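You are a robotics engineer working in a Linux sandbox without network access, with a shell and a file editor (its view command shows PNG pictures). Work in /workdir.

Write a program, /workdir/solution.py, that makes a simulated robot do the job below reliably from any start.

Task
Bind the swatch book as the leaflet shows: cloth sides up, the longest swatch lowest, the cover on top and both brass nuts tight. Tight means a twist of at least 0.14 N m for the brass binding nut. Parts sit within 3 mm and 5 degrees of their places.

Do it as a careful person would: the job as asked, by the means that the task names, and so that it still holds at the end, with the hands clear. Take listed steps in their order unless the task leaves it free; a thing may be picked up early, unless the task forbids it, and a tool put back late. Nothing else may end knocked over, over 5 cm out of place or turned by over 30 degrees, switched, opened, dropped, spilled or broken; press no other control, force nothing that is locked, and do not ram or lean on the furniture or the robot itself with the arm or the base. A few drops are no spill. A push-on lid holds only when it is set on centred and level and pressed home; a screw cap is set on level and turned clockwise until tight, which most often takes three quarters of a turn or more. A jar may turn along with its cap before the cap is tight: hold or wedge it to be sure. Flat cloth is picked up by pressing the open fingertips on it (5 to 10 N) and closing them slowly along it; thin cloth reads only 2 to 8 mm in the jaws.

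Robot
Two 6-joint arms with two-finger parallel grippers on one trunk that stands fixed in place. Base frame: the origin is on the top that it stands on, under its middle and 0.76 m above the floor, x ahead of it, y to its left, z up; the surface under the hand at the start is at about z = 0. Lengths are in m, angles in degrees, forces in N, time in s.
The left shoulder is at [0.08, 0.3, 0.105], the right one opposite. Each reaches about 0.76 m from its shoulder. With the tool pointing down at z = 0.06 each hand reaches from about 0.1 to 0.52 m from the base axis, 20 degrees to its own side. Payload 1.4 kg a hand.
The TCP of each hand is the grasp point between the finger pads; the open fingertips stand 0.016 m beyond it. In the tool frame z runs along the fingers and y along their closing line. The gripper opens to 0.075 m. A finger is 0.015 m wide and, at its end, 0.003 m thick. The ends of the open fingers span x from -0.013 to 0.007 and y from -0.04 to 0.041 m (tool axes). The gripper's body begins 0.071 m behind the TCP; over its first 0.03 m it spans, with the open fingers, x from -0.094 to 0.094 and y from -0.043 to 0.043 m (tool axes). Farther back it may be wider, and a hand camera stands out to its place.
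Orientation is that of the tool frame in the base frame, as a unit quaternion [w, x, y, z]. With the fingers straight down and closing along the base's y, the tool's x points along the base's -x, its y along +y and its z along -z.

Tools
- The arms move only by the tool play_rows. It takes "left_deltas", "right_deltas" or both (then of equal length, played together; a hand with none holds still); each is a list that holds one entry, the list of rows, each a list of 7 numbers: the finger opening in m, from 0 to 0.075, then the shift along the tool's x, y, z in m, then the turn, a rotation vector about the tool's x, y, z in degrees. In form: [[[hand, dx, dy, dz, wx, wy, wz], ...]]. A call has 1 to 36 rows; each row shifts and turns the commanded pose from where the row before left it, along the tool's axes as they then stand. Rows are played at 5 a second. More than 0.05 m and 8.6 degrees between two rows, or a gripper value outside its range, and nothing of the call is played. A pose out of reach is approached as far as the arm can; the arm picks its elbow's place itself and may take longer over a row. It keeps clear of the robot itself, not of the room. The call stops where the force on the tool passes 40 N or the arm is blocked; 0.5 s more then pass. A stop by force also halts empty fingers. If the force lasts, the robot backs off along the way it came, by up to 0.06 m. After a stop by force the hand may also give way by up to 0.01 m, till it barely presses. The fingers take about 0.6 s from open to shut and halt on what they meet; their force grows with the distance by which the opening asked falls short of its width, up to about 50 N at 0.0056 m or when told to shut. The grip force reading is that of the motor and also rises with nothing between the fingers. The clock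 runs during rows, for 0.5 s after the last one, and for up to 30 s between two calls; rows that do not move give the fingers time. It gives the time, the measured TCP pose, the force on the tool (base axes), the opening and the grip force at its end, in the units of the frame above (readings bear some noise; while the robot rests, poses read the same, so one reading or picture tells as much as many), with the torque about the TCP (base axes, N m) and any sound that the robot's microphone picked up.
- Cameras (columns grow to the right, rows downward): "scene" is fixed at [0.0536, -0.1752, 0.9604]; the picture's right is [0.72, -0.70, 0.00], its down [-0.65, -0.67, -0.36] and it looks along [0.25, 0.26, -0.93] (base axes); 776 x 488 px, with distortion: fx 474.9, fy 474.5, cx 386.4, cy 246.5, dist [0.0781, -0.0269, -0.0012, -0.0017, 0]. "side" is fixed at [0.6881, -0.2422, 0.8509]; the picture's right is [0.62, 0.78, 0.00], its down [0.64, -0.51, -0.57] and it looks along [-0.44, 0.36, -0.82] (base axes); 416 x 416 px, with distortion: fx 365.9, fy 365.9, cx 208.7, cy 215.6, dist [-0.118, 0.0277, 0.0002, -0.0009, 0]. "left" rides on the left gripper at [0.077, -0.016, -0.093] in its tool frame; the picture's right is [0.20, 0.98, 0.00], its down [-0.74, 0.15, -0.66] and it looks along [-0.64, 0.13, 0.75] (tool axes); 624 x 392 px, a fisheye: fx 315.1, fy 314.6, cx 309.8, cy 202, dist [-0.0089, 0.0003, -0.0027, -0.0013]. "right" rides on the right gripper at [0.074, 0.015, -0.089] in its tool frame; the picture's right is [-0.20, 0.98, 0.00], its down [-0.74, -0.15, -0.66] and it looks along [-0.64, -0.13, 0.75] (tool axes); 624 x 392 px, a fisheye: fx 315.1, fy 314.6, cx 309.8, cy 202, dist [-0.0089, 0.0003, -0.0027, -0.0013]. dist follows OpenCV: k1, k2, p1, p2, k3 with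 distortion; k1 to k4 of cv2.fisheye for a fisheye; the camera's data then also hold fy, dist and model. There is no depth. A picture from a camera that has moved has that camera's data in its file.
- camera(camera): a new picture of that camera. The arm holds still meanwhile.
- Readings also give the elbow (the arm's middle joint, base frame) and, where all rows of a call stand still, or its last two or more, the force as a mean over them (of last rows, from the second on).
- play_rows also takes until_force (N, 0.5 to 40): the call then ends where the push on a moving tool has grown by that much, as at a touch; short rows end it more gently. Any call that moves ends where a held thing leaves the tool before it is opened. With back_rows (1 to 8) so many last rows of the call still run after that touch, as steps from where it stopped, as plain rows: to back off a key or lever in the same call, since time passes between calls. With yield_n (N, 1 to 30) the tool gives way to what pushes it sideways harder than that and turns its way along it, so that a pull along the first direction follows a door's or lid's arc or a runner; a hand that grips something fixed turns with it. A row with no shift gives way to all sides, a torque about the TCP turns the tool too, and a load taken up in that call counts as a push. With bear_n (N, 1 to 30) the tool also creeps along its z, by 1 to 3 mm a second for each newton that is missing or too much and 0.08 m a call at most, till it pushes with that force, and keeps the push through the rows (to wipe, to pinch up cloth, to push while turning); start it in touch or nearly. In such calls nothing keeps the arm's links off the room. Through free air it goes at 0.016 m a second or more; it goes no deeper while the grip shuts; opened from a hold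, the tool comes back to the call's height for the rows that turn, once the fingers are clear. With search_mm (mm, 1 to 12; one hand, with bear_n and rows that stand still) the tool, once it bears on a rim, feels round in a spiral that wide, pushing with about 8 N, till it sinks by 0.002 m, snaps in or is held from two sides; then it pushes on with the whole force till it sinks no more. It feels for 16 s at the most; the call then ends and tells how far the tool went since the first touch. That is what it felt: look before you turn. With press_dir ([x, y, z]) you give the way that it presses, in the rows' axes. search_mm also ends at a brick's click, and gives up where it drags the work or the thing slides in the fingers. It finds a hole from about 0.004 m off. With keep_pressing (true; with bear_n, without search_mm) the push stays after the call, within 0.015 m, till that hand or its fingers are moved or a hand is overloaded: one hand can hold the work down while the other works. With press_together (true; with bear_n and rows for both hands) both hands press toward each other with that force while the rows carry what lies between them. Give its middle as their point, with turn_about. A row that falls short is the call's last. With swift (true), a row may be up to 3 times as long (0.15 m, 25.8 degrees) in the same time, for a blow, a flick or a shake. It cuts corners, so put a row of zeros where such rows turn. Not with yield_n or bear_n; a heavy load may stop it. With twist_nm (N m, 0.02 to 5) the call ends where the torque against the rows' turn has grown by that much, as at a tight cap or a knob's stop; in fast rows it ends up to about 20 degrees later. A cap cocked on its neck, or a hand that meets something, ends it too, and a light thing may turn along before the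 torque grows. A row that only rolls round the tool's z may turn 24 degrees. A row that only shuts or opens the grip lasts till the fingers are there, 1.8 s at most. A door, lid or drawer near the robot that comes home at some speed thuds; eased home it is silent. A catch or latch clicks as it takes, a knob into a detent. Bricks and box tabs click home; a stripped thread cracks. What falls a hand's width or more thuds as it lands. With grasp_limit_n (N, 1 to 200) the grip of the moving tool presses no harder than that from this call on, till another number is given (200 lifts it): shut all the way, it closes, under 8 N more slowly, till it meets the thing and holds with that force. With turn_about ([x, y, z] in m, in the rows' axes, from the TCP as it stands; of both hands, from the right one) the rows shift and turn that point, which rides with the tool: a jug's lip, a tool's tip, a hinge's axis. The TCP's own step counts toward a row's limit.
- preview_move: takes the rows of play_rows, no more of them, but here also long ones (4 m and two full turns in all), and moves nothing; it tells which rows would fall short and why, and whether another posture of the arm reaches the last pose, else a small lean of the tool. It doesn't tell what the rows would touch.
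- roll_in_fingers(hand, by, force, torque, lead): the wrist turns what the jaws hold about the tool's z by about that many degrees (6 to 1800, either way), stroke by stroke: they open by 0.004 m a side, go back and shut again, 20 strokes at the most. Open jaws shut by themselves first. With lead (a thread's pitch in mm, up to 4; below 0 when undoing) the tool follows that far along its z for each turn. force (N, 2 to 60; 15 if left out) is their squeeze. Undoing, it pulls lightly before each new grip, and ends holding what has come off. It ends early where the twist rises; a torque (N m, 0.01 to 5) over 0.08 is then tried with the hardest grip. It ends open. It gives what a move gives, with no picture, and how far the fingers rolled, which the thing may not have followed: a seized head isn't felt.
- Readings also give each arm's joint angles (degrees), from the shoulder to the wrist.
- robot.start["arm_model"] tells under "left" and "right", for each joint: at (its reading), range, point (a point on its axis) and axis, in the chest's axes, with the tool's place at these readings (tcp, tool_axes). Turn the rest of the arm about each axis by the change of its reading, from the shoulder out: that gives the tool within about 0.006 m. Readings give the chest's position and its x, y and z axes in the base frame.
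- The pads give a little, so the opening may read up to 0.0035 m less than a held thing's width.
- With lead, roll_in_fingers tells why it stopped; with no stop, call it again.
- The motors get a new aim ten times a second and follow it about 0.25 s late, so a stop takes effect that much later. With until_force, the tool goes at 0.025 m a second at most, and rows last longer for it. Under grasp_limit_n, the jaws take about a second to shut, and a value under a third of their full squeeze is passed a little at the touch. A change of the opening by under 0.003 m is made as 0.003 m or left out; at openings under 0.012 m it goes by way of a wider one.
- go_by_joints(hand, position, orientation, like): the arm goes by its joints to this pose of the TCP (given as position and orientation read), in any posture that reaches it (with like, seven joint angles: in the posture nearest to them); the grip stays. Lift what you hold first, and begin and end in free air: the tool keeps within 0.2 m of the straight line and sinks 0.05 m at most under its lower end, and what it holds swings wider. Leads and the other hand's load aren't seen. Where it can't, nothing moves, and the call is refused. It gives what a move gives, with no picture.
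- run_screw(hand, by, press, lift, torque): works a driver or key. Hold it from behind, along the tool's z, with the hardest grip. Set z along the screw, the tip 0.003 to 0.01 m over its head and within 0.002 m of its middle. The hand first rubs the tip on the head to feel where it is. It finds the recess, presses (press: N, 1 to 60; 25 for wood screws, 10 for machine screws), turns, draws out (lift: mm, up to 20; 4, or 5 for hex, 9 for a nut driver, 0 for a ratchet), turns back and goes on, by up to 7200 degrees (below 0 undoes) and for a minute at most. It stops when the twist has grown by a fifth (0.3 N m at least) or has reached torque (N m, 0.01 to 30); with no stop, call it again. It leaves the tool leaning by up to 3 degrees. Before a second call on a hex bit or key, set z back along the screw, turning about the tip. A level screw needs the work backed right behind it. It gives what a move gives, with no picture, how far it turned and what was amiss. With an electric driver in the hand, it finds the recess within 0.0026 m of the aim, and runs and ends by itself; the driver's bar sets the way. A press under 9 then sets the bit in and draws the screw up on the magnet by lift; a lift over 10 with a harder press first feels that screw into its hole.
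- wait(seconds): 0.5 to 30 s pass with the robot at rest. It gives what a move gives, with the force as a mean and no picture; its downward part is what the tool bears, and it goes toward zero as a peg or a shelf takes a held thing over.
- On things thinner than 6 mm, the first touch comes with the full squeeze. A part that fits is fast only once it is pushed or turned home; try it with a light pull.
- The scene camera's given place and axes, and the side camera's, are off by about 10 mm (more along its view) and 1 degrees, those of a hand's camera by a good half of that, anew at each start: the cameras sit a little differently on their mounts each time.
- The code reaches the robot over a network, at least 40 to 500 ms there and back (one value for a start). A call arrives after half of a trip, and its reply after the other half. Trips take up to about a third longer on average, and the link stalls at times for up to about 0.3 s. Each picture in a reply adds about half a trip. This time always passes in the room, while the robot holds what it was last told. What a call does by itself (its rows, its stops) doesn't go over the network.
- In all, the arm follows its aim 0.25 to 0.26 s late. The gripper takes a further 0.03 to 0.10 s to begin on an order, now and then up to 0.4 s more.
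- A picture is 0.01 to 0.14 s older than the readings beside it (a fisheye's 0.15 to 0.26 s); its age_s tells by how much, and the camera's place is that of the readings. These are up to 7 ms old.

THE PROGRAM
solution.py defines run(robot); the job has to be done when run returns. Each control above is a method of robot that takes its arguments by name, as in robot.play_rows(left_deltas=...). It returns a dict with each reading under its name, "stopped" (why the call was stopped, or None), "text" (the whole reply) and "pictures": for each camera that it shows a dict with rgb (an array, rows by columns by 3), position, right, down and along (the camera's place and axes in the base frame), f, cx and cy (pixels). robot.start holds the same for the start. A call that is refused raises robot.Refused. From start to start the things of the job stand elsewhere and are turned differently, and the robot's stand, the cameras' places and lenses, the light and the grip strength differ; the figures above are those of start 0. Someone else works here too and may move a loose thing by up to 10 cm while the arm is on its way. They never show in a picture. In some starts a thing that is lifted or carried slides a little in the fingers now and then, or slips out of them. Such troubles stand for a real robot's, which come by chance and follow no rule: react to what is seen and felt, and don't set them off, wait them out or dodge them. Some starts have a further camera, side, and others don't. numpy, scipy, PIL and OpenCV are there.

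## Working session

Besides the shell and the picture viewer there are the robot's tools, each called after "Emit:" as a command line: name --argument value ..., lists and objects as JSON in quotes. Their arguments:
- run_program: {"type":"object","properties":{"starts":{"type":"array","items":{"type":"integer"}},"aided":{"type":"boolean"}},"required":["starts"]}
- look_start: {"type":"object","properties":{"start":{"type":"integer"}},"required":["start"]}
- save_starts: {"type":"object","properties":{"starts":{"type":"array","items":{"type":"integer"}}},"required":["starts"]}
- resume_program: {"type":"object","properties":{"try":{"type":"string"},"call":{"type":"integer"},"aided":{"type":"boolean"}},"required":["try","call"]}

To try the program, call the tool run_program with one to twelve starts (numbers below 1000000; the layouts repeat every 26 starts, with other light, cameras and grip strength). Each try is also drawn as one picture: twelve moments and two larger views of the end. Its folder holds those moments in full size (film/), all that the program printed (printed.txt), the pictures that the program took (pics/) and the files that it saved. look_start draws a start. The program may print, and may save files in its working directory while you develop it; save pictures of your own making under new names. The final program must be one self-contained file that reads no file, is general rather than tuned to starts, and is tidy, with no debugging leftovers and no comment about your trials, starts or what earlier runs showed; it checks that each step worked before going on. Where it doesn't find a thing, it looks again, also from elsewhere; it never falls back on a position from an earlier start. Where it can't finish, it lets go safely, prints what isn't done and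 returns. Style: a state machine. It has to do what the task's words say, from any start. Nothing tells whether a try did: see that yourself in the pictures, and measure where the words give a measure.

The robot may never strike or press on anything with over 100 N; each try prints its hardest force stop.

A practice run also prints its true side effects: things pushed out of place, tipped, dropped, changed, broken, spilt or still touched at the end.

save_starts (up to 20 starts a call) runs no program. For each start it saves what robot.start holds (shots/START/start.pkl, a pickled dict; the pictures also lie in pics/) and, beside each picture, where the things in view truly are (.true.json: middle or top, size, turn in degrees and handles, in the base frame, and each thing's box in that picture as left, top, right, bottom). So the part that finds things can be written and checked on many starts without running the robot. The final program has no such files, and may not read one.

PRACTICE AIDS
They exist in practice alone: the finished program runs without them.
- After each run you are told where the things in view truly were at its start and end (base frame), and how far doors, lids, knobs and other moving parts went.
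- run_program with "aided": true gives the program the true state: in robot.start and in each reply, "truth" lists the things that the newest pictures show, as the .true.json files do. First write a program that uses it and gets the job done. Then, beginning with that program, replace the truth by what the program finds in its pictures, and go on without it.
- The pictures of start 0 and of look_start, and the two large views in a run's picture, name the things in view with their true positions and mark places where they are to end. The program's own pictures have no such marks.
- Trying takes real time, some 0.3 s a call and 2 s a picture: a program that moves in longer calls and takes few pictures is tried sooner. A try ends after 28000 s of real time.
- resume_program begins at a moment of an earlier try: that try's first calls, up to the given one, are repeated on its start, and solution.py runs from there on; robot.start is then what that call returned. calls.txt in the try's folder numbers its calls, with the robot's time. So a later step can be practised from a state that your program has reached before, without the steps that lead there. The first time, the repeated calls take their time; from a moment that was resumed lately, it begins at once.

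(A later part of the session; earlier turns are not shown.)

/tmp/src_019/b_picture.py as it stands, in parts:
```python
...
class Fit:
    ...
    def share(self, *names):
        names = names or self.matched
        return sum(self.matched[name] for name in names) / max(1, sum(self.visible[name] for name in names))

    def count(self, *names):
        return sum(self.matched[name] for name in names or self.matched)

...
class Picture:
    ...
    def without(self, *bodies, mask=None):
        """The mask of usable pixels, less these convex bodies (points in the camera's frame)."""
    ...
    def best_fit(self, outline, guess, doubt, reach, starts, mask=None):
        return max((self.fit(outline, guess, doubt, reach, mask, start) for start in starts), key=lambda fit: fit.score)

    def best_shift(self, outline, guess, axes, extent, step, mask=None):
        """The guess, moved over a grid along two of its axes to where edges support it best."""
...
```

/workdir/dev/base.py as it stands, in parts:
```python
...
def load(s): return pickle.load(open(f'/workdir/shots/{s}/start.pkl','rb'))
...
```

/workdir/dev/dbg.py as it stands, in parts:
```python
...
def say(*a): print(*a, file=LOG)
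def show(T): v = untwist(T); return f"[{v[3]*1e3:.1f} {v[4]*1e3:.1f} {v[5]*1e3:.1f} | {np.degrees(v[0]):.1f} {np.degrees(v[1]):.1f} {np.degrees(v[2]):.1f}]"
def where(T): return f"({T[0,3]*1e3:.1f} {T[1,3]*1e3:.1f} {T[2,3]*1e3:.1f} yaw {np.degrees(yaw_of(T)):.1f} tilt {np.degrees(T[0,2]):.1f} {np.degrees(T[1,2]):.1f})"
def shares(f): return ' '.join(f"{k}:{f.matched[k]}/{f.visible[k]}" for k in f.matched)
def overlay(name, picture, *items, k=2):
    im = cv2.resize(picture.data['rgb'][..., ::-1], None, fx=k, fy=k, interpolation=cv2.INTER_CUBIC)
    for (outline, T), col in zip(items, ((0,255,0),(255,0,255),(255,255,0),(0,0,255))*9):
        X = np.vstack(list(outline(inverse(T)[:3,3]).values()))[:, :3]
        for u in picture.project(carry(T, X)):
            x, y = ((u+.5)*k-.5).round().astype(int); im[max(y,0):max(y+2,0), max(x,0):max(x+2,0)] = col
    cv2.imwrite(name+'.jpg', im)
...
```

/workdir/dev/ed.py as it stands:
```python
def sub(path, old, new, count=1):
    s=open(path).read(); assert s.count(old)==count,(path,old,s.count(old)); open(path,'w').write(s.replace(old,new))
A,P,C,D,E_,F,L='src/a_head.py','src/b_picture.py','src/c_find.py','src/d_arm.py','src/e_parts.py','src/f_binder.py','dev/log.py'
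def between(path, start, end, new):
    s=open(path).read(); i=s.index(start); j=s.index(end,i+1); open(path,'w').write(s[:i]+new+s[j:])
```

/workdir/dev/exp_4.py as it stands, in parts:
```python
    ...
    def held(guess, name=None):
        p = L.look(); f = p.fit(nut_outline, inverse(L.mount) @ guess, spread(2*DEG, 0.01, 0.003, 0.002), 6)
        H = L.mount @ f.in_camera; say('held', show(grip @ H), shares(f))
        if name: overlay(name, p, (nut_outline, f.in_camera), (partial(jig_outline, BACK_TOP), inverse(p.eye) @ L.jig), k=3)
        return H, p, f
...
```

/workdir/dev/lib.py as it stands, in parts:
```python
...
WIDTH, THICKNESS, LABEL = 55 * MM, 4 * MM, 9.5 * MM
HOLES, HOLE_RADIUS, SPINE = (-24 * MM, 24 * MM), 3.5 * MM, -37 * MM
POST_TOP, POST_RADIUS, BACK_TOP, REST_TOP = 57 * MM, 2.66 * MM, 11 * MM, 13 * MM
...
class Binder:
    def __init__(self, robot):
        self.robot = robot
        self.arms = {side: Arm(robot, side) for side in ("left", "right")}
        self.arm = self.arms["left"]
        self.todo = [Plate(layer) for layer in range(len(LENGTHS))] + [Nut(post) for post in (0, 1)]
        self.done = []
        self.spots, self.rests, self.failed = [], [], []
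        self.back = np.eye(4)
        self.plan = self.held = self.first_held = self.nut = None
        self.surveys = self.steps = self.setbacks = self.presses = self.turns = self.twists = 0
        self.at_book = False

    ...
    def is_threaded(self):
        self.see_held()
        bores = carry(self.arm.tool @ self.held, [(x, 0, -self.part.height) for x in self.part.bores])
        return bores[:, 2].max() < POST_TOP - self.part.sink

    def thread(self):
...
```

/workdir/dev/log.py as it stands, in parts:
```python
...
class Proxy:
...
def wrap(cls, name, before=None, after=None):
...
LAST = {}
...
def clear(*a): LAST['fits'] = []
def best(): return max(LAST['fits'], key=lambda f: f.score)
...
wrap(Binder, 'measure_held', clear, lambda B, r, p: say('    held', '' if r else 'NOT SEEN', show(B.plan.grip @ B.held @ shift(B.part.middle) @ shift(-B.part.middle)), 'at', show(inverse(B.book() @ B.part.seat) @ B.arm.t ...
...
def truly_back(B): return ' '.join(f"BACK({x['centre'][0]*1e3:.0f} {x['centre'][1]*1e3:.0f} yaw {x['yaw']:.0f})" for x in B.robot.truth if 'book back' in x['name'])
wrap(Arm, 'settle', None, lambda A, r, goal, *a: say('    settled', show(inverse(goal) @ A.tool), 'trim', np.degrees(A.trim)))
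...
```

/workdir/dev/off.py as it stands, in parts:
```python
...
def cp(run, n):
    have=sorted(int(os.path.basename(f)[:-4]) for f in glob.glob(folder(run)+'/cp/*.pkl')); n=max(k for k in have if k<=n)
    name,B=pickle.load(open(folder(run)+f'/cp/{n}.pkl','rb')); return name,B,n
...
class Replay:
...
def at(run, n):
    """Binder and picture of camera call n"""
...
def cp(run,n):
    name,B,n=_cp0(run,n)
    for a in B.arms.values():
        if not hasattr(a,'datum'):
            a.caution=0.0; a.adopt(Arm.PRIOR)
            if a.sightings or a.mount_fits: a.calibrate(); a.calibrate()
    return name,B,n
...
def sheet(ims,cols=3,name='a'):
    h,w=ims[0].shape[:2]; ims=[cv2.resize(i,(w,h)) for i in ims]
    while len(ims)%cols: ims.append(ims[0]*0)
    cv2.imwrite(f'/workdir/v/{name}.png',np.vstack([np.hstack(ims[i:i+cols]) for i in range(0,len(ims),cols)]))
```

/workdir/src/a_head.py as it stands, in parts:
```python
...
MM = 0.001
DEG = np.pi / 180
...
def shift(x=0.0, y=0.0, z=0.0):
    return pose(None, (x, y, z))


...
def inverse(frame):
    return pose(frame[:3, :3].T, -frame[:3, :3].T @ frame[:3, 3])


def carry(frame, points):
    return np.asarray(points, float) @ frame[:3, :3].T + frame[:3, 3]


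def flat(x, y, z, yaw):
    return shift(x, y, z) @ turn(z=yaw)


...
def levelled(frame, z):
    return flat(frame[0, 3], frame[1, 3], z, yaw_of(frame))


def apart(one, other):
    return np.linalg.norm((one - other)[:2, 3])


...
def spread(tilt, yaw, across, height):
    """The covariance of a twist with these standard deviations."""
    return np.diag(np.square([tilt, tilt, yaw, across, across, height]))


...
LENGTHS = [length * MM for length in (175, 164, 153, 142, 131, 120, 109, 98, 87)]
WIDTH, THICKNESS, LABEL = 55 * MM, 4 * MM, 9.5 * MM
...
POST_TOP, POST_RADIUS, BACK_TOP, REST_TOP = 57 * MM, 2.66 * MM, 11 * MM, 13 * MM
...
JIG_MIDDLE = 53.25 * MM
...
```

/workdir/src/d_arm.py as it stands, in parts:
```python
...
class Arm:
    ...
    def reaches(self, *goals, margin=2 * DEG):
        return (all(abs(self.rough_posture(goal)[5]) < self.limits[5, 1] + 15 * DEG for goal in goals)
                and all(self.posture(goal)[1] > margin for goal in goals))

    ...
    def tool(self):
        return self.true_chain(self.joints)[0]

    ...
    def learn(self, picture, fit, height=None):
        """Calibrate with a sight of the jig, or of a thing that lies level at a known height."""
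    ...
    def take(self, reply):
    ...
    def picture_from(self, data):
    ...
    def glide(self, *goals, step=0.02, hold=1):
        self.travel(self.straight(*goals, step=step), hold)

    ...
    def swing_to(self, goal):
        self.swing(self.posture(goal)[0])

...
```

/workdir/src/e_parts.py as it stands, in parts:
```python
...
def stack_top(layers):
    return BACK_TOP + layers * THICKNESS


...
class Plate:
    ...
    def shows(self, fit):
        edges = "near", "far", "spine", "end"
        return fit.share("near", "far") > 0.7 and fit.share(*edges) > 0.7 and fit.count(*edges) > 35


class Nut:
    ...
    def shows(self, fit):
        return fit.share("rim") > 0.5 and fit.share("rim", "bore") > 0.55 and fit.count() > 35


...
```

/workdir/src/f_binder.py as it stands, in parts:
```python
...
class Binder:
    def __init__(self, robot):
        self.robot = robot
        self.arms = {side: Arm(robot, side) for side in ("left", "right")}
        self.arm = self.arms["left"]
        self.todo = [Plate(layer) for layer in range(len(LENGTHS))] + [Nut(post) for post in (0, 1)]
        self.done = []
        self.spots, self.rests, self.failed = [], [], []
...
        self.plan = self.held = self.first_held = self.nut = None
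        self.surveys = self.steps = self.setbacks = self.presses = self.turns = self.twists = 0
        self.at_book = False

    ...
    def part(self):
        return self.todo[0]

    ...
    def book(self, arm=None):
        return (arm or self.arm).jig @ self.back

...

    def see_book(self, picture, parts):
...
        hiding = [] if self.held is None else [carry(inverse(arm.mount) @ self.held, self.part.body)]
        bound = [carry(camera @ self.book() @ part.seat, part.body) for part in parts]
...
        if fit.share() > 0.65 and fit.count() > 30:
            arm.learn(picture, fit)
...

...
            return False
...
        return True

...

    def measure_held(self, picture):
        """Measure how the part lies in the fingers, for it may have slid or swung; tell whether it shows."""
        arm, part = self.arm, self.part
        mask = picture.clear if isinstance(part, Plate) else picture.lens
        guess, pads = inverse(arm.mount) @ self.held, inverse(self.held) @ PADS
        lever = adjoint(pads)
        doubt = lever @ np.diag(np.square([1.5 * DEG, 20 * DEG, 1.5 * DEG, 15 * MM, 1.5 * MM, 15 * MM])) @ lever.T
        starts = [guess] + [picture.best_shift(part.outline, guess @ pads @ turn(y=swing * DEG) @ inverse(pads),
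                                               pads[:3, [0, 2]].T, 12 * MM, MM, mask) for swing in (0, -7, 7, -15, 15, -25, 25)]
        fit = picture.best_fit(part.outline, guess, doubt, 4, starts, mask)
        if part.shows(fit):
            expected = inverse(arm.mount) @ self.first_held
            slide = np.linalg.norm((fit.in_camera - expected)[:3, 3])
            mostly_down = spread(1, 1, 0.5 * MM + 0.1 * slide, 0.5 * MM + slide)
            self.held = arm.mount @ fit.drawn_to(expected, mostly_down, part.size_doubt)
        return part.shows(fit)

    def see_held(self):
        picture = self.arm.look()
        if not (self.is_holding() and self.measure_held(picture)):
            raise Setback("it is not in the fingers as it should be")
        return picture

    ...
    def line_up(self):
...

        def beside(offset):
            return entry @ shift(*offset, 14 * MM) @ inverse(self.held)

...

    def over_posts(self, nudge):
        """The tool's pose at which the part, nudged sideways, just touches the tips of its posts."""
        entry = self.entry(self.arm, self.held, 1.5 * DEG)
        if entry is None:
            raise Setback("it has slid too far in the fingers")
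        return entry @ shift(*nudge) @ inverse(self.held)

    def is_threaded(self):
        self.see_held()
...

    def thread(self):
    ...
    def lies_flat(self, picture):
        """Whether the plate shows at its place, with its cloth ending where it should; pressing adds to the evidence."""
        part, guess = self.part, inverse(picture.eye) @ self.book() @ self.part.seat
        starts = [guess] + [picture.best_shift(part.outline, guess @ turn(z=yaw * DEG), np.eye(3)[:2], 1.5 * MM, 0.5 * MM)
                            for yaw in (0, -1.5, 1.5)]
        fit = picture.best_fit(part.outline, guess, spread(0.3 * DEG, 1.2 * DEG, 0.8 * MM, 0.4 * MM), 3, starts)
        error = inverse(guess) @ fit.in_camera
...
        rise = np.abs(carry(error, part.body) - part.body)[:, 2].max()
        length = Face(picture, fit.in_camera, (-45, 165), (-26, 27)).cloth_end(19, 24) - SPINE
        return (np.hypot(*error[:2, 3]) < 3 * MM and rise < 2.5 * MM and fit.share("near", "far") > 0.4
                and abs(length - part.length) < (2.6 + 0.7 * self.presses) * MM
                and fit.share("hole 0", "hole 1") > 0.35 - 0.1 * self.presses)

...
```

```bash
cd /workdir && cat > /tmp/e4.py <<'EOF'
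exec(open('/workdir/dev/ed.py').read())
between(F,"    def see_book(self, picture, parts):","    def measure_held(self, picture):",'''    def see_book(self, picture, parts):
        """Calibrate on the jig, then measure the book, which has some play in it and bears these parts."""
        arm, camera, layers = self.arm, inverse(picture.eye), min(len(parts), len(LENGTHS))
        hiding = [] if self.held is None else [carry(inverse(arm.mount) @ self.held, self.part.body)]
        bound = [carry(camera @ self.book() @ part.seat, part.body) for part in parts]
        doubt = spread(DEG, DEG, 4 * MM, 3 * MM)
        fit = picture.fit(jig_outline, camera @ arm.jig, doubt, 6, picture.without(*hiding, *bound))
        if fit.share() > 0.65 and fit.count() > 30:
            arm.learn(picture, fit)
        mask = picture.without(*hiding, *bound[layers:])
        top_shows = layers == self.layers > 0 and self.see_top(picture, mask)
        self.see_posts(picture, mask, layers, range(len(parts) - layers, len(HOLES)))
        if top_shows:
            offset = (self.top - self.back)[:2, 3]
            self.back = shift(*offset * (1 - HOLE_PLAY / max(HOLE_PLAY, np.linalg.norm(offset)))) @ self.back

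    def see_top(self, picture, mask):
        """Measure the book's top plate; tell whether enough of it shows."""
        arm, plate = self.arm, self.done[self.layers - 1]
        guess = inverse(picture.eye) @ arm.jig @ self.top
        starts = guess, picture.best_shift(plate.outline, guess, np.eye(3)[:2], 5 * MM, 0.5 * MM, mask)
        fit = picture.best_fit(plate.outline, guess, spread(0.4 * DEG, 0.4 * DEG, 2 * MM, MM), 3, starts, mask)
        if any(fit.share(*edges) < 0.7 or fit.count(*edges) < 8 for edges in (("near", "far"), ("spine", "end"))):
            return False
        if plate.shows(fit):
            arm.learn(picture, fit, plate.seat[2, 3])
        self.top = levelled(inverse(arm.jig) @ picture.eye @ fit.in_camera, plate.seat[2, 3])
        return True

    def see_posts(self, picture, mask, layers, indices):
        outline, guess = partial(posts_outline, stack_top(layers), indices), inverse(picture.eye) @ self.book()
        starts = guess, picture.best_shift(outline, guess, np.eye(3)[:2], 4 * MM, 0.5 * MM, mask)
        fit = picture.best_fit(outline, guess, spread(0.1 * DEG, DEG, 2 * MM, 0.2 * MM), 3, starts, mask)
        if fit.share() > 0.65 and fit.count() > 20:
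            self.back = levelled(inverse(self.arm.jig) @ picture.eye @ fit.in_camera @ shift(z=POST_TOP), 0)

''')
sub(A,"HOLES, HOLE_RADIUS, SPINE = (-24 * MM, 24 * MM), 3.5 * MM, -37 * MM","HOLES, HOLE_RADIUS, HOLE_PLAY, SPINE = (-24 * MM, 24 * MM), 3.5 * MM, 0.7 * MM, -37 * MM")
sub(F,"        self.back = np.eye(4)\n","        self.back = self.top = np.eye(4)\n")
sub(F,"""        error = inverse(guess) @ fit.in_camera
""","""        error = inverse(guess) @ fit.in_camera
        self.top = self.back @ part.seat @ levelled(error, 0)
""")
sub(F,"""        bores = carry(self.arm.tool @ self.held, [(x, 0, -self.part.height) for x in self.part.bores])
        return bores[:, 2].max() < POST_TOP - self.part.sink
""","""        part, frame = self.part, self.arm.tool @ self.held
        bores = carry(frame, [(x, 0, -part.height) for x in part.bores])
        return bores[:, 2].max() < POST_TOP - part.sink and apart(frame, self.book() @ part.seat) < 5 * MM
""")
between(L,"wrap(Binder, 'see_book'","def truly_back",'''wrap(Binder, 'see_top', clear, lambda B, r, *a: say('    top', r, show(B.top), shares(best())))
wrap(Binder, 'see_posts', clear, lambda B, r, *a: say('    posts', show(B.back), shares(best())))
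wrap(Binder, 'see_book', clear, lambda B, r, *a: say('    book', where(B.arm.jig), 'back', show(B.back), '|', shares(best()), truly_back(B)))
''')
EOF
python3 /tmp/e4.py && cat > dev/t37.py <<'EOF'
"""replay inspect -> line_up -> thread pictures; error of the held part relative to the book, by truth"""
exec(open('/workdir/dev/off.py').read())
import re
LOG=open('/tmp/t37.log','w')
def pictured(R,B,n):
    last=[x for x in R.R if x[0]<n and x[1] not in('camera','preview_move')][-1][3]
    for a in B.arms.values(): a.take(last)
    _,_,args,r=[x for x in R.R if x[0]==n][0]; c=args['camera']; B.robot.truth=r.get('truth',[]); B.arm=B.arms[c]
    return B.arm.picture_from({**r['pictures'][c],'rgb':cv2.imread(R.files[n])[...,::-1].copy()})
def true_error(B):
    T=B.robot.truth; back=[x for x in T if 'book back' in x['name']]; part=B.part
    mine=[x for x in T if (part.length and abs(x['size'][0]-part.length)<.002 and 'swatch' in x['name'] or not part.length and 'binding nut' in x['name']) and x['centre'][2]>.057]
    if not back or not mine: return np.full(2,np.nan)
    Bk=flat(*back[0]['centre'][:2],0,back[0]['yaw']*DEG)@shift(-JIG_MIDDLE); P=flat(*mine[0]['centre'][:2],0,mine[0]['yaw']*DEG)@shift(-part.middle)
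    return ((inverse(Bk)@P)-(inverse(B.book())@B.arm.tool@B.held@shift(z=-part.height/2)))[:2,3]*1e3
rows=[]
for d in sorted(sum((glob.glob(f'/workdir/runs/{p}') for p in sys.argv[1:]),[])):
    run=os.path.basename(d); R=Replay(run); cams=[x[0] for x in R.R if x[1]=='camera']
    S=[(int(m[1]),m[2],int(m[3])) for m in re.finditer(r'(?m)^ *[\d.]+ #(\d+) (\w+) \[(\d+)\]',open(d+'/log.txt').read())]
    top=None
    for i,(n,name,k) in enumerate(S[:-2]):
        if name=='inspect' and S[i+1][2]>k:
            _,B,_=cp(run,n); B.robot=Proxy(R,n); B.top=np.eye(4); p=pictured(R,B,min(c for c in cams if c>n)); B.see_book(p,B.done+[B.part]); B.lies_flat(p); top=B.top
        if name=='line_up' and S[i+1][1]=='thread' and k>0 and top is not None:
            n2=S[i+1][0]; _,B,_=cp(run,n); B.robot=Proxy(R,n); B.top=top; say('==',run,n,k)
            _,B0,_=cp(run,n2); B0.robot=B.robot; B.held=B0.held
            p=pictured(R,B,n2); B.see_book(p,B.done); c=min(c for c in cams if c>n2)
            p=pictured(R,B,c); B.measure_held(p); e1=true_error(B); t0=B.top; B.see_book(p,B.done); e2=true_error(B); top=B.top
            pictured(R,B0,c); B0.held=B.held; e0=true_error(B0)
            rows.append((run,n,k,B.arm.side,e0,e1,e2,t0 is not B.top)); say('ERR',e0,e1,e2)
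pickle.dump(rows,open('/tmp/t37_%s.pkl'%sys.argv[1][:3],'wb'))
EOF
(python3 dev/t37.py '016_*' > /tmp/o1 2>&1 &) ; sed -i "s#/tmp/t37.log'#/tmp/t37_%s.log'%sys.argv[1][:3]#" dev/t37.py; time python3 dev/t37.py '019_*'; sleep 20; cat /tmp/o1
cat > dev/t38.py <<'EOF'
import pickle,glob,numpy as np
np.set_printoptions(precision=1,suppress=True,linewidth=200)
rows=sum((pickle.load(open(f,'rb')) for f in glob.glob('/tmp/t37_*.pkl')),[]); rows=[r for r in rows if np.isfinite(r[4][0])]
for nm,f in (('left plate',lambda r:r[3]=='left' and r[2]<9),('right plate',lambda r:r[3]=='right' and r[2]<9),('nut',lambda r:r[2]>=9)):
    R=[r for r in rows if f(r)]; print(nm,len(R),'top seen',sum(r[7] for r in R),*[np.percentile([np.hypot(*r[i]) for r in R],[50,90,100]) for i in (4,5,6)])
for r in rows:
    if max(np.hypot(*r[4]),np.hypot(*r[6]))>2.2: print(*r)
EOF
python3 dev/t38.py
```

```text
left plate 142 top seen 5 [0.9 1.7 3.2] [0.8 1.6 3.2] [0.8 1.7 6.2]
right plate 37 top seen 12 [1.8 3.2 3.6] [1.9 3.3 4. ] [1.8 3.2 4. ]
nut 44 top seen 32 [1.4 2.6 5.3] [1.1 2.1 2.4] [1.1 2.1 2.5]
016_start31 391 10 left [-2.7  0.3] [-0.8 -0.8] [-0.5 -1.2] True
016_start32 137 3 right [-3.  2.] [-2.2  1.3] [-2.2  1.3] False
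016_start32 268 6 right [-1.4  3. ] [1.1 3.5] [1.1 3.5] False
016_start35 149 3 right [-1.3 -1.3] [-2.4  2.3] [-2.4  2.3] False
016_start35 333 9 left [-0.8  2.6] [-0.8  2.2] [0.1 1.5] False
016_start38 309 9 left [ 2.  -1.3] [ 1.5 -0.8] [ 1.5 -1. ] True
016_start38 370 10 left [-3.4 -1.1] [-1.2 -0.6] [-0.8 -0.4] True
016_start39 160 5 right [0.1 3.3] [0.7 2.8] [0.7 2.4] False
016_start41 123 1 left [ 1.1 -2.2] [ 0.8 -1.2] [ 0.8 -1.2] False
016_start41 293 7 left [-0.3 -0.1] [-0.2  0. ] [-3.1 -5.4] True
019_start56 287 5 right [-0.8 -1.8] [-1.6 -1.7] [-1.6 -1.7] False
019_start56 387 9 left [-2.1  0.7] [-2.   0.7] [-2.   0.7] False
019_start56 478 10 left [ 5.1 -1.7] [ 2.2 -0. ] [ 2.5 -0.5] True
019_start57 229 3 right [-0.4  1.1] [-0.7  3.3] [-0.7  3.3] False
019_start57 386 9 left [0.7 1.8] [0.7 1.8] [1.8 1.4] True
019_start58 193 3 right [-2.2  0.4] [-2.7 -0. ] [-2.8  0.1] False
019_start58 341 6 right [-2.5  1.4] [-2.5  1.1] [-1.6 -1.4] True
019_start61 138 3 right [-0.5 -0.4] [-1.4  2.5] [-1.4  2.5] False
019_start61 349 10 left [-2.3 -0.3] [ 0.1 -1.1] [ 0.2 -1. ] True
019_start64 174 3 right [-2.1 -0.6] [-1.3  0.2] [-1.3  0.2] False
019_start64 230 5 right [-3.1  0.1] [-3.2 -0.2] [-3.2 -0.2] False
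019_start64 289 7 left [-0.2 -0.2] [-0.3 -0.2] [-4.6 -1.9] True
019_start64 401 10 left [-4.2  1.6] [-1.9  0. ] [-0.4 -0.9] True
019_start67 164 5 right [-2.6 -0.2] [-4.  -0.4] [-4.  -0.4] False
019_start72 300 8 left [3.1 1. ] [2.2 1. ] [2.2 0.8] False
019_start73 112 2 left [-0.2 -1.7] [-0.3  3.2] [-0.3  3.2] False
019_start73 190 5 right [-3.2 -0.5] [-3.8  0. ] [-2.3 -0.5] True
019_start76 340 8 left [2.5 0.7] [2.5 0.6] [2.4 0.6] False
019_start76 368 9 left [2.4 0.2] [ 1.3 -0.3] [ 2.2 -0.9] True
real	1m10.616s
user	1m7.869s
sys	0m1.772s
```

```bash
cd /workdir && grep -A12 "== 019_start64 289\|== 019_start58 341\|== 019_start67 164\|== 019_start56 387\|== 019_start73 112" /tmp/t37_019.log | grep "==\|top\|posts\|ERR" | cut -c1-150; cat > /tmp/t.py <<'EOF'
exec(open('/workdir/dev/off.py').read())
ims=[]
for run,n in (('019_start64',289),('019_start67',164),('019_start73',112)):
    R=Replay(run); cams=[x[0] for x in R.R if x[1]=='camera' and x[0]>n]
    for c in cams[1:3]:
        B,p=at(run,c); T=inverse(p.eye)@B.book()
        overlay('/tmp/ov',p,(partial(posts_outline,stack_top(B.layers),(0,1)),T),(B.done[-1].outline,T@B.done[-1].seat),k=2); ims.append(cv2.imread('/tmp/ov.jpg')[:640,200:1050])
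sheet(ims,2)
EOF
python3 /tmp/t.py
```

```text
== 019_start56 387 9
    top True [-0.7 -0.3 47.0 | 0.0 0.0 1.2] spine:18/18 near:17/18 far:22/22 hole 0:6/20 hole 1:13/20 end:0/0
    posts [-1.1 0.1 0.0 | 0.0 0.0 0.5] post 0:17/32 post 1:30/32
    top False [-0.7 -0.3 47.0 | 0.0 0.0 1.2] spine:4/5 near:22/22 far:25/25 hole 0:5/8 hole 1:11/20 end:0/3
    posts [-1.1 0.1 0.0 | 0.0 0.0 0.5] post 0:0/0 post 1:17/32
ERR [-2.13  0.67] [-2.01  0.7 ] [-2.01  0.7 ]
== 019_start56 478 10
    top True [-0.3 0.4 47.0 | 0.0 0.0 1.4] spine:5/5 near:25/25 far:14/14 hole 0:0/0 hole 1:9/20 end:14/14
    posts [3.2 -1.7 0.0 | 0.0 0.0 -0.0] post 1:16/32
== 019_start58 341 6
    top True [-0.8 3.0 35.0 | 0.0 0.0 -0.2] spine:11/12 near:9/13 far:34/34 hole 0:17/20 hole 1:15/20 end:12/12
    posts [-0.9 3.3 0.0 | 0.0 0.0 0.3] post 0:27/32 post 1:31/32
    top True [0.2 0.0 35.0 | 0.0 0.0 -0.1] spine:0/0 near:23/23 far:0/7 hole 0:0/0 hole 1:0/0 end:14/14
    posts [-0.9 3.3 0.0 | 0.0 0.0 0.3] post 0:0/0 post 1:0/0
ERR [-2.52  1.35] [-2.46  1.07] [-1.55 -1.41]
== 019_start58 428 6
    top True [-1.0 1.9 35.0 | 0.0 0.0 -0.4] spine:10/12 near:0/13 far:34/34 hole 0:13/20 hole 1:13/20 end:9/9
    posts [-1.0 2.4 0.0 | 0.0 0.0 0.4] post 0:24/32 post 1:32/32
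== 019_start64 289 7
    top True [-0.1 1.2 39.0 | 0.0 0.0 -0.6] spine:17/18 near:31/31 far:7/7 hole 0:14/20 hole 1:12/20 end:6/6
    posts [-0.3 0.5 0.0 | 0.0 0.0 -0.4] post 0:31/32 post 1:32/32
    top True [-5.4 -1.3 39.0 | 0.0 0.0 -0.2] spine:15/18 near:15/15 far:1/2 hole 0:0/0 hole 1:0/0 end:0/0
    posts [-0.3 0.5 0.0 | 0.0 0.0 -0.4] post 0:0/0 post 1:0/0
ERR [-0.17 -0.23] [-0.32 -0.2 ] [-4.59 -1.88]
    posts [-1.8 1.7 0.0 | 0.0 0.0 0.5] post 0:27/32 post 1:29/32
== 019_start64 315 8
== 019_start67 164 5
    top False [1.6 0.2 31.0 | 0.0 0.0 -0.2] spine:7/10 near:11/11 far:37/37 hole 0:15/20 hole 1:14/20 end:0/1
    posts [-0.4 -2.1 0.0 | 0.0 0.0 0.1] post 0:27/32 post 1:31/32
    top False [1.6 0.2 31.0 | 0.0 0.0 -0.2] spine:0/0 near:5/6 far:7/7 hole 0:0/0 hole 1:0/0 end:5/5
    posts [-0.4 -2.1 0.0 | 0.0 0.0 0.1] post 0:0/0 post 1:0/0
ERR [-2.57 -0.18] [-4.01 -0.39] [-4.01 -0.39]
    posts [0.8 -0.2 0.0 | 0.0 0.0 0.1] post 0:31/32 post 1:23/32
== 019_start67 192 6
== 019_start73 112 2
    top True [-0.3 5.9 19.0 | 0.0 0.0 0.0] spine:8/9 near:0/0 far:36/36 hole 0:3/12 hole 1:2/12 end:0/0
    posts [-0.2 0.3 0.0 | 0.0 0.0 -0.0] post 0:22/24 post 1:24/25
    top False [-0.3 5.9 19.0 | 0.0 0.0 0.0] spine:0/0 near:0/0 far:0/0 hole 0:0/0 hole 1:0/0 end:0/0
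    posts [-0.3 5.2 0.0 | 0.0 0.0 -0.0] post 0:0/0 post 1:0/0
ERR [-0.22 -1.67] [-0.3   3.19] [-0.3   3.19]
    posts [-0.6 1.0 0.0 | 0.0 0.0 0.1] post 0:20/32 post 1:24/32
== 019_start73 136 3
```

View /workdir/v/a.png

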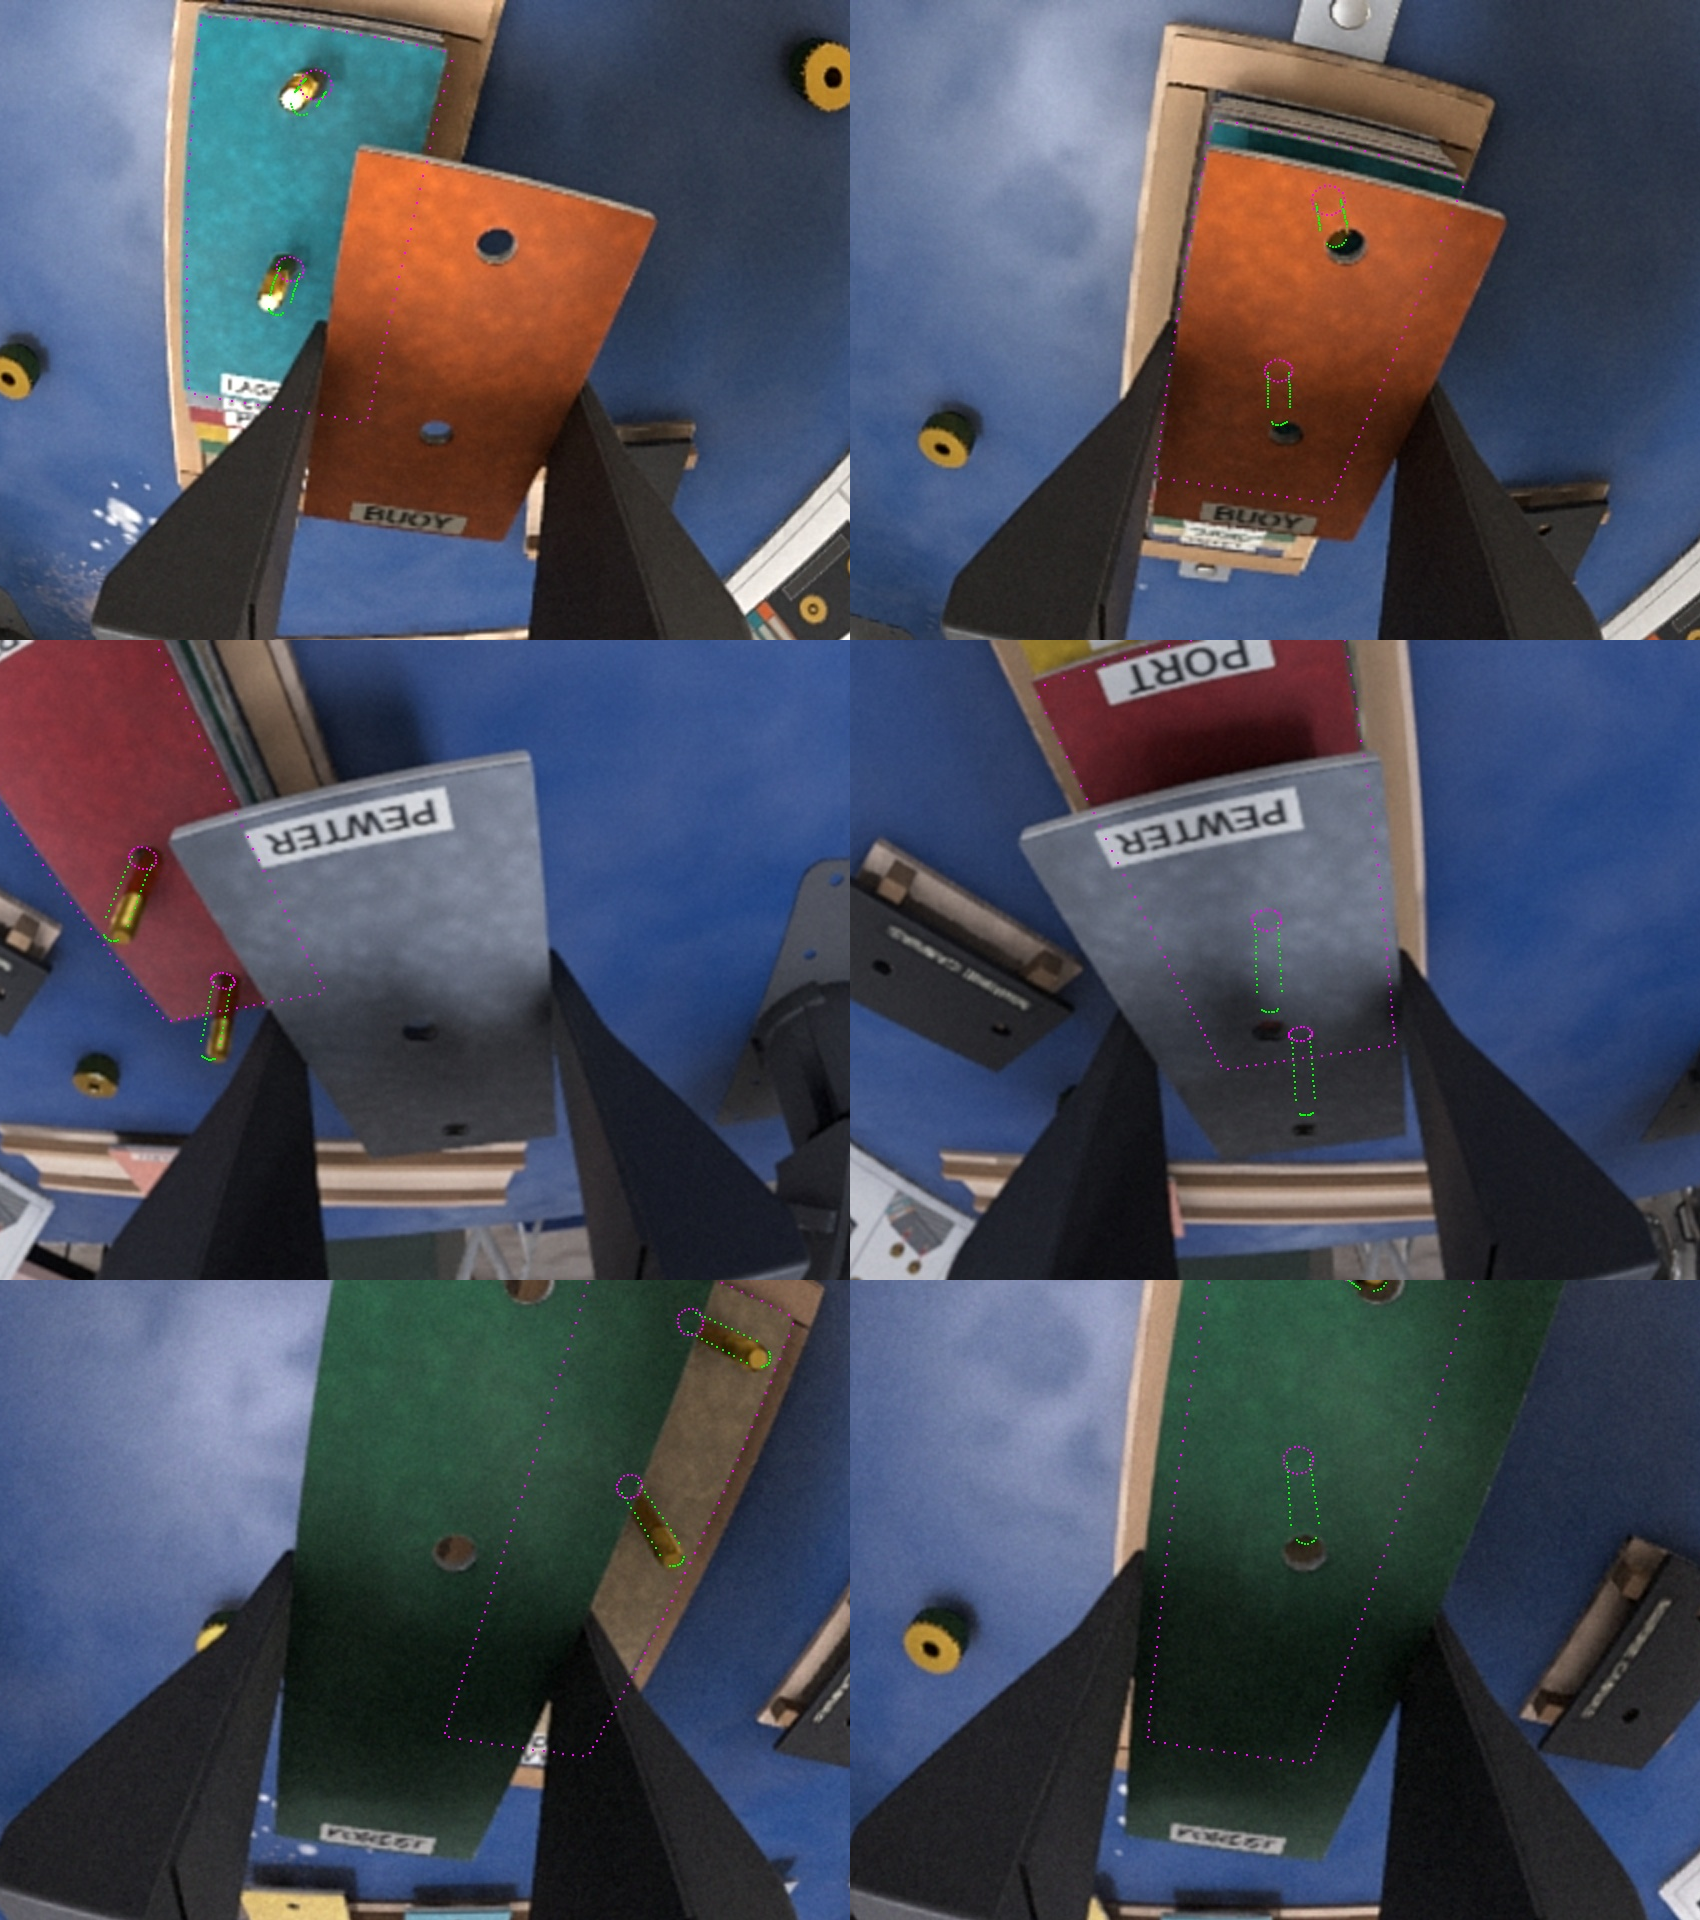

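```bash
cd /workdir && cat > /tmp/e5.py <<'EOF'
exec(open('/workdir/dev/ed.py').read())
between(F,"        mask = picture.without(*hiding, *bound[layers:])\n        top_shows","    def measure_held(self, picture):",'''        mask = picture.without(*hiding, *bound[layers:])
        near = 0.6 * MM if isinstance(self.part, Nut) and self.see_cover(picture, mask) else 2 * MM
        outline = partial(posts_outline, stack_top(layers), range(len(parts) - layers, len(HOLES)))
        guess = inverse(picture.eye) @ self.book()
        starts = guess, picture.best_shift(outline, guess, np.eye(3)[:2], 2 * near, 0.5 * MM, mask)
        fit = picture.best_fit(outline, guess, spread(0.1 * DEG, DEG, near, 0.2 * MM), 3, starts, mask)
        if fit.share() > 0.65 and fit.count() > 20:
            self.back = levelled(inverse(arm.jig) @ picture.eye @ fit.in_camera @ shift(z=POST_TOP), 0)

    def see_cover(self, picture, mask):
        """Measure the book by its cover, out of which little of the posts stands; tell whether it shows."""
        arm, cover = self.arm, self.done[len(LENGTHS) - 1]
        guess = inverse(picture.eye) @ self.book() @ cover.seat
        starts = guess, picture.best_shift(cover.outline, guess, np.eye(3)[:2], 5 * MM, 0.5 * MM, mask)
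        fit = picture.best_fit(cover.outline, guess, spread(0.6 * DEG, DEG, 2 * MM, 1.5 * MM), 4, starts, mask)
        if cover.shows(fit):
            arm.learn(picture, fit, cover.seat[2, 3])
            self.back = levelled(inverse(arm.jig) @ picture.eye @ fit.in_camera, 0)
        return cover.shows(fit)

''')
sub(A,"HOLES, HOLE_RADIUS, HOLE_PLAY, SPINE = (-24 * MM, 24 * MM), 3.5 * MM, 0.7 * MM, -37 * MM","HOLES, HOLE_RADIUS, SPINE = (-24 * MM, 24 * MM), 3.5 * MM, -37 * MM")
sub(F,"        self.back = self.top = np.eye(4)\n","        self.back = np.eye(4)\n")
sub(F,"""        self.top = self.back @ part.seat @ levelled(error, 0)
""","")
between(L,"wrap(Binder, 'see_top'","def truly_back",'''def cover_seen(B, r, *a): say('    cover', r, show(B.back), shares(best())); clear()
wrap(Binder, 'see_cover', clear, cover_seen)
wrap(Binder, 'see_book', clear, lambda B, r, *a: say('    book', where(B.arm.jig), 'back', show(B.back), '|', shares(max(LAST['fits'][-2:], key=lambda f: f.score)), truly_back(B)))
''')
between(F,"        def beside(offset):","    def over_posts(self, nudge):",'''        def beside(offset, height=14 * MM):
            return entry @ shift(*offset, height) @ inverse(self.held)

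        def way_in(offset):
            """In line with the way on to the posts, so that the joints' play is the same in both places."""
            return beside(1.3 * offset, 29 * MM), beside(offset, 20 * MM), beside(offset)

        offsets = map(np.array, product(np.arange(-0.06, 0.031, 0.015), np.arange(-0.06, 0.061, 0.01)))
        ways = map(way_in, sorted(offsets, key=worth, reverse=True))
        first, *rest = next((way for way in ways if arm.reaches(*way)), way_in(np.zeros(2)))
        arm.swing_to(first)
        self.at_book = True
        arm.glide(*rest, step=8 * MM, hold=2)
        self.see_book(self.see_held(), self.done)
        return self.thread

''')
EOF
python3 /tmp/e5.py && sed -i 's/t0=B.top; //; s/t0 is not B.top/True/; s/B.lies_flat(p); top=B.top/top=1/; s/; top=B.top$//; s/and k>0 and top/and k>8 and top/; s/if name==.inspect. and S\[i+1\]\[2\]>k:/if name=="inspect" and S[i+1][2]>k and k==8:/' dev/t37.py && (python3 dev/t37.py '016_*' > /tmp/o1 2>&1 &) ; python3 dev/t37.py '019_*'; sleep 8; cat /tmp/o1; python3 dev/t38.py 2>/dev/null | tail -n +1 || true; python3 - <<'EOF'
import pickle,glob,numpy as np
np.set_printoptions(precision=1,suppress=True,linewidth=200)
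R=sum((pickle.load(open(f,'rb')) for f in glob.glob('/tmp/t37_*.pkl')),[]); R=[r for r in R if np.isfinite(r[4][0])]
print(len(R),*[np.percentile([np.hypot(*r[i]) for r in R],[50,90,100]) for i in (4,5,6)], np.mean([r[6] for r in R],0))
for r in R:
    if max(np.hypot(*r[5]),np.hypot(*r[6]))>2.: print(*r)
EOF
grep -h cover /tmp/t37_01?.log | grep -c True;  grep -h cover /tmp/t37_01?.log | grep False | cut -c1-150
```

```text
44 [1.4 2.6 5.4] [1.1 2.1 3.8] [1.2 2.3 3.3] [ 0.7 -0.5]
016_start34 387 10 left [-0.4 -1.4] [ 1.  -1.2] [ 1.7 -2.8] True
016_start35 390 10 left [-1.7  1.3] [0.8 0.6] [ 2.2 -0.5] True
016_start38 309 9 left [ 2.  -1.3] [ 1.5 -0.8] [ 1.7 -1.3] True
016_start39 351 10 left [-0.7  1.5] [0.4 0.2] [ 2.5 -2.2] True
016_start42 385 10 left [-2.   0.4] [-2.1 -0.8] [-1.7 -1. ] True
019_start56 387 9 left [-2.1  0.7] [-2.  -0.3] [-1.5 -0.7] True
019_start56 478 10 left [ 5.1 -1.7] [3.7 0.9] [ 3.2 -0.5] True
019_start57 386 9 left [0.7 1.8] [0.7 1.9] [0.6 1.3] True
019_start61 349 10 left [-2.3 -0.3] [ 1.4 -1.6] [ 0.8 -1. ] True
019_start67 334 10 left [-2.2 -0.2] [-2.1 -0.2] [-0.8 -0.6] True
019_start76 368 9 left [2.4 0.2] [ 1.2 -0.3] [ 2.1 -0.7] True
019_start76 449 10 left [0.4 0. ] [1.1 0. ] [ 2.4 -0.1] True
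87
    cover False [1.4 0.2 0.0 | 0.0 0.0 -0.8] spine:4/4 near:14/25 far:14/23 hole 0:0/0 hole 1:14/20 end:6/6
```

```bash
cd /workdir && grep -h -A7 "== 016_start34 387\|== 016_start39 351\|== 019_start56 478\|== 019_start76 449" /tmp/t37_01?.log | grep "==\|cover\|book\|ERR" | sed 's/book (.*) back/back/' | cut -c1-150; cat > /tmp/t.py <<'EOF'
exec(open('/workdir/dev/off.py').read())
ims=[]
for run,n in (('016_start34',387),('016_start39',351),('019_start56',478)):
    R=Replay(run); cams=[x[0] for x in R.R if x[1]=='camera' and x[0]>n]
    for c in cams[1:3]:
        B,p=at(run,c); B.measure_held(p); B.see_book(p,B.done); T=inverse(p.eye)@B.book()
        overlay('/tmp/ov',p,(partial(posts_outline,stack_top(B.layers),(0,1)),T),(B.done[8].outline,T@B.done[8].seat),k=3); ims.append(cv2.imread('/tmp/ov.jpg')[:800,450:1400])
sheet(ims,2)
EOF
python3 /tmp/t.py >/dev/null
```

```text
== 016_start34 387 10
    cover True [1.8 0.2 0.0 | 0.0 0.0 0.5] spine:5/5 near:25/25 far:14/14 hole 0:0/0 hole 1:7/20 end:14/14
    back [1.8 0.2 0.0 | 0.0 0.0 0.5] | post 1:18/32 BACK(281 59 yaw -90)
    cover True [2.5 -1.2 0.0 | 0.0 0.0 0.1] spine:8/8 near:17/25 far:18/18 hole 0:0/0 hole 1:4/11 end:14/14
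    back [2.5 -1.2 0.0 | 0.0 0.0 0.1] | post 1:3/4 BACK(281 59 yaw -90)
ERR [-0.36 -1.44] [ 0.99 -1.16] [ 1.75 -2.78]
    back [1.2 -0.9 0.0 | 0.0 0.0 -0.0] | post 0:22/32 post 1:17/32 BACK(279 60 yaw -90)
== 016_start39 351 10
    cover True [1.7 0.7 0.0 | 0.0 0.0 0.3] spine:7/8 near:25/25 far:13/13 hole 0:0/0 hole 1:9/20 end:14/14
    back [1.7 0.7 0.0 | 0.0 0.0 0.3] | post 1:16/32 BACK(281 59 yaw -90)
    cover True [3.8 -1.3 0.0 | 0.0 0.0 -0.0] spine:5/7 near:17/25 far:19/19 hole 0:0/0 hole 1:2/12 end:14/14
    back [3.8 -1.3 0.0 | 0.0 0.0 -0.0] | post 1:10/12 BACK(281 59 yaw -90)
ERR [-0.69  1.51] [0.39 0.16] [ 2.52 -2.16]
    back [0.2 -0.3 0.0 | 0.0 0.0 0.0] | post 0:19/32 post 1:20/32 BACK(280 111 yaw -90)
== 019_start56 478 10
    cover True [1.8 0.4 0.0 | 0.0 0.0 1.4] spine:5/5 near:25/25 far:15/15 hole 0:0/0 hole 1:3/20 end:14/14
    back [1.8 0.4 0.0 | 0.0 0.0 1.4] | post 1:18/32 BACK(280 60 yaw -90)
    cover True [1.2 -0.8 0.0 | 0.0 0.0 1.2] spine:7/7 near:25/25 far:14/14 hole 0:0/0 hole 1:9/14 end:14/14
    back [1.2 -0.8 0.0 | 0.0 0.0 1.2] | post 1:2/5 BACK(280 60 yaw -90)
ERR [ 5.08 -1.71] [3.69 0.94] [ 3.22 -0.5 ]
    back [0.3 1.1 0.0 | 0.0 0.0 -0.1] | post 0:28/32 post 1:19/32 BACK(280 60 yaw -90)
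== 019_start76 449 10
    cover True [1.5 -0.9 0.0 | 0.0 0.0 1.0] spine:0/1 near:25/25 far:20/20 hole 0:0/0 hole 1:5/20 end:14/14
    back [1.2 -1.0 0.0 | 0.0 0.0 0.9] | post 1:31/32 BACK(280 159 yaw -89)
    cover True [2.5 -1.0 0.0 | 0.0 0.0 0.8] spine:0/0 near:17/17 far:16/17 hole 0:0/0 hole 1:1/11 end:14/14
    back [2.5 -1.0 0.0 | 0.0 0.0 0.8] | post 1:0/0 BACK(280 159 yaw -89)
ERR [0.37 0.03] [1.06 0.01] [ 2.37 -0.09]
```

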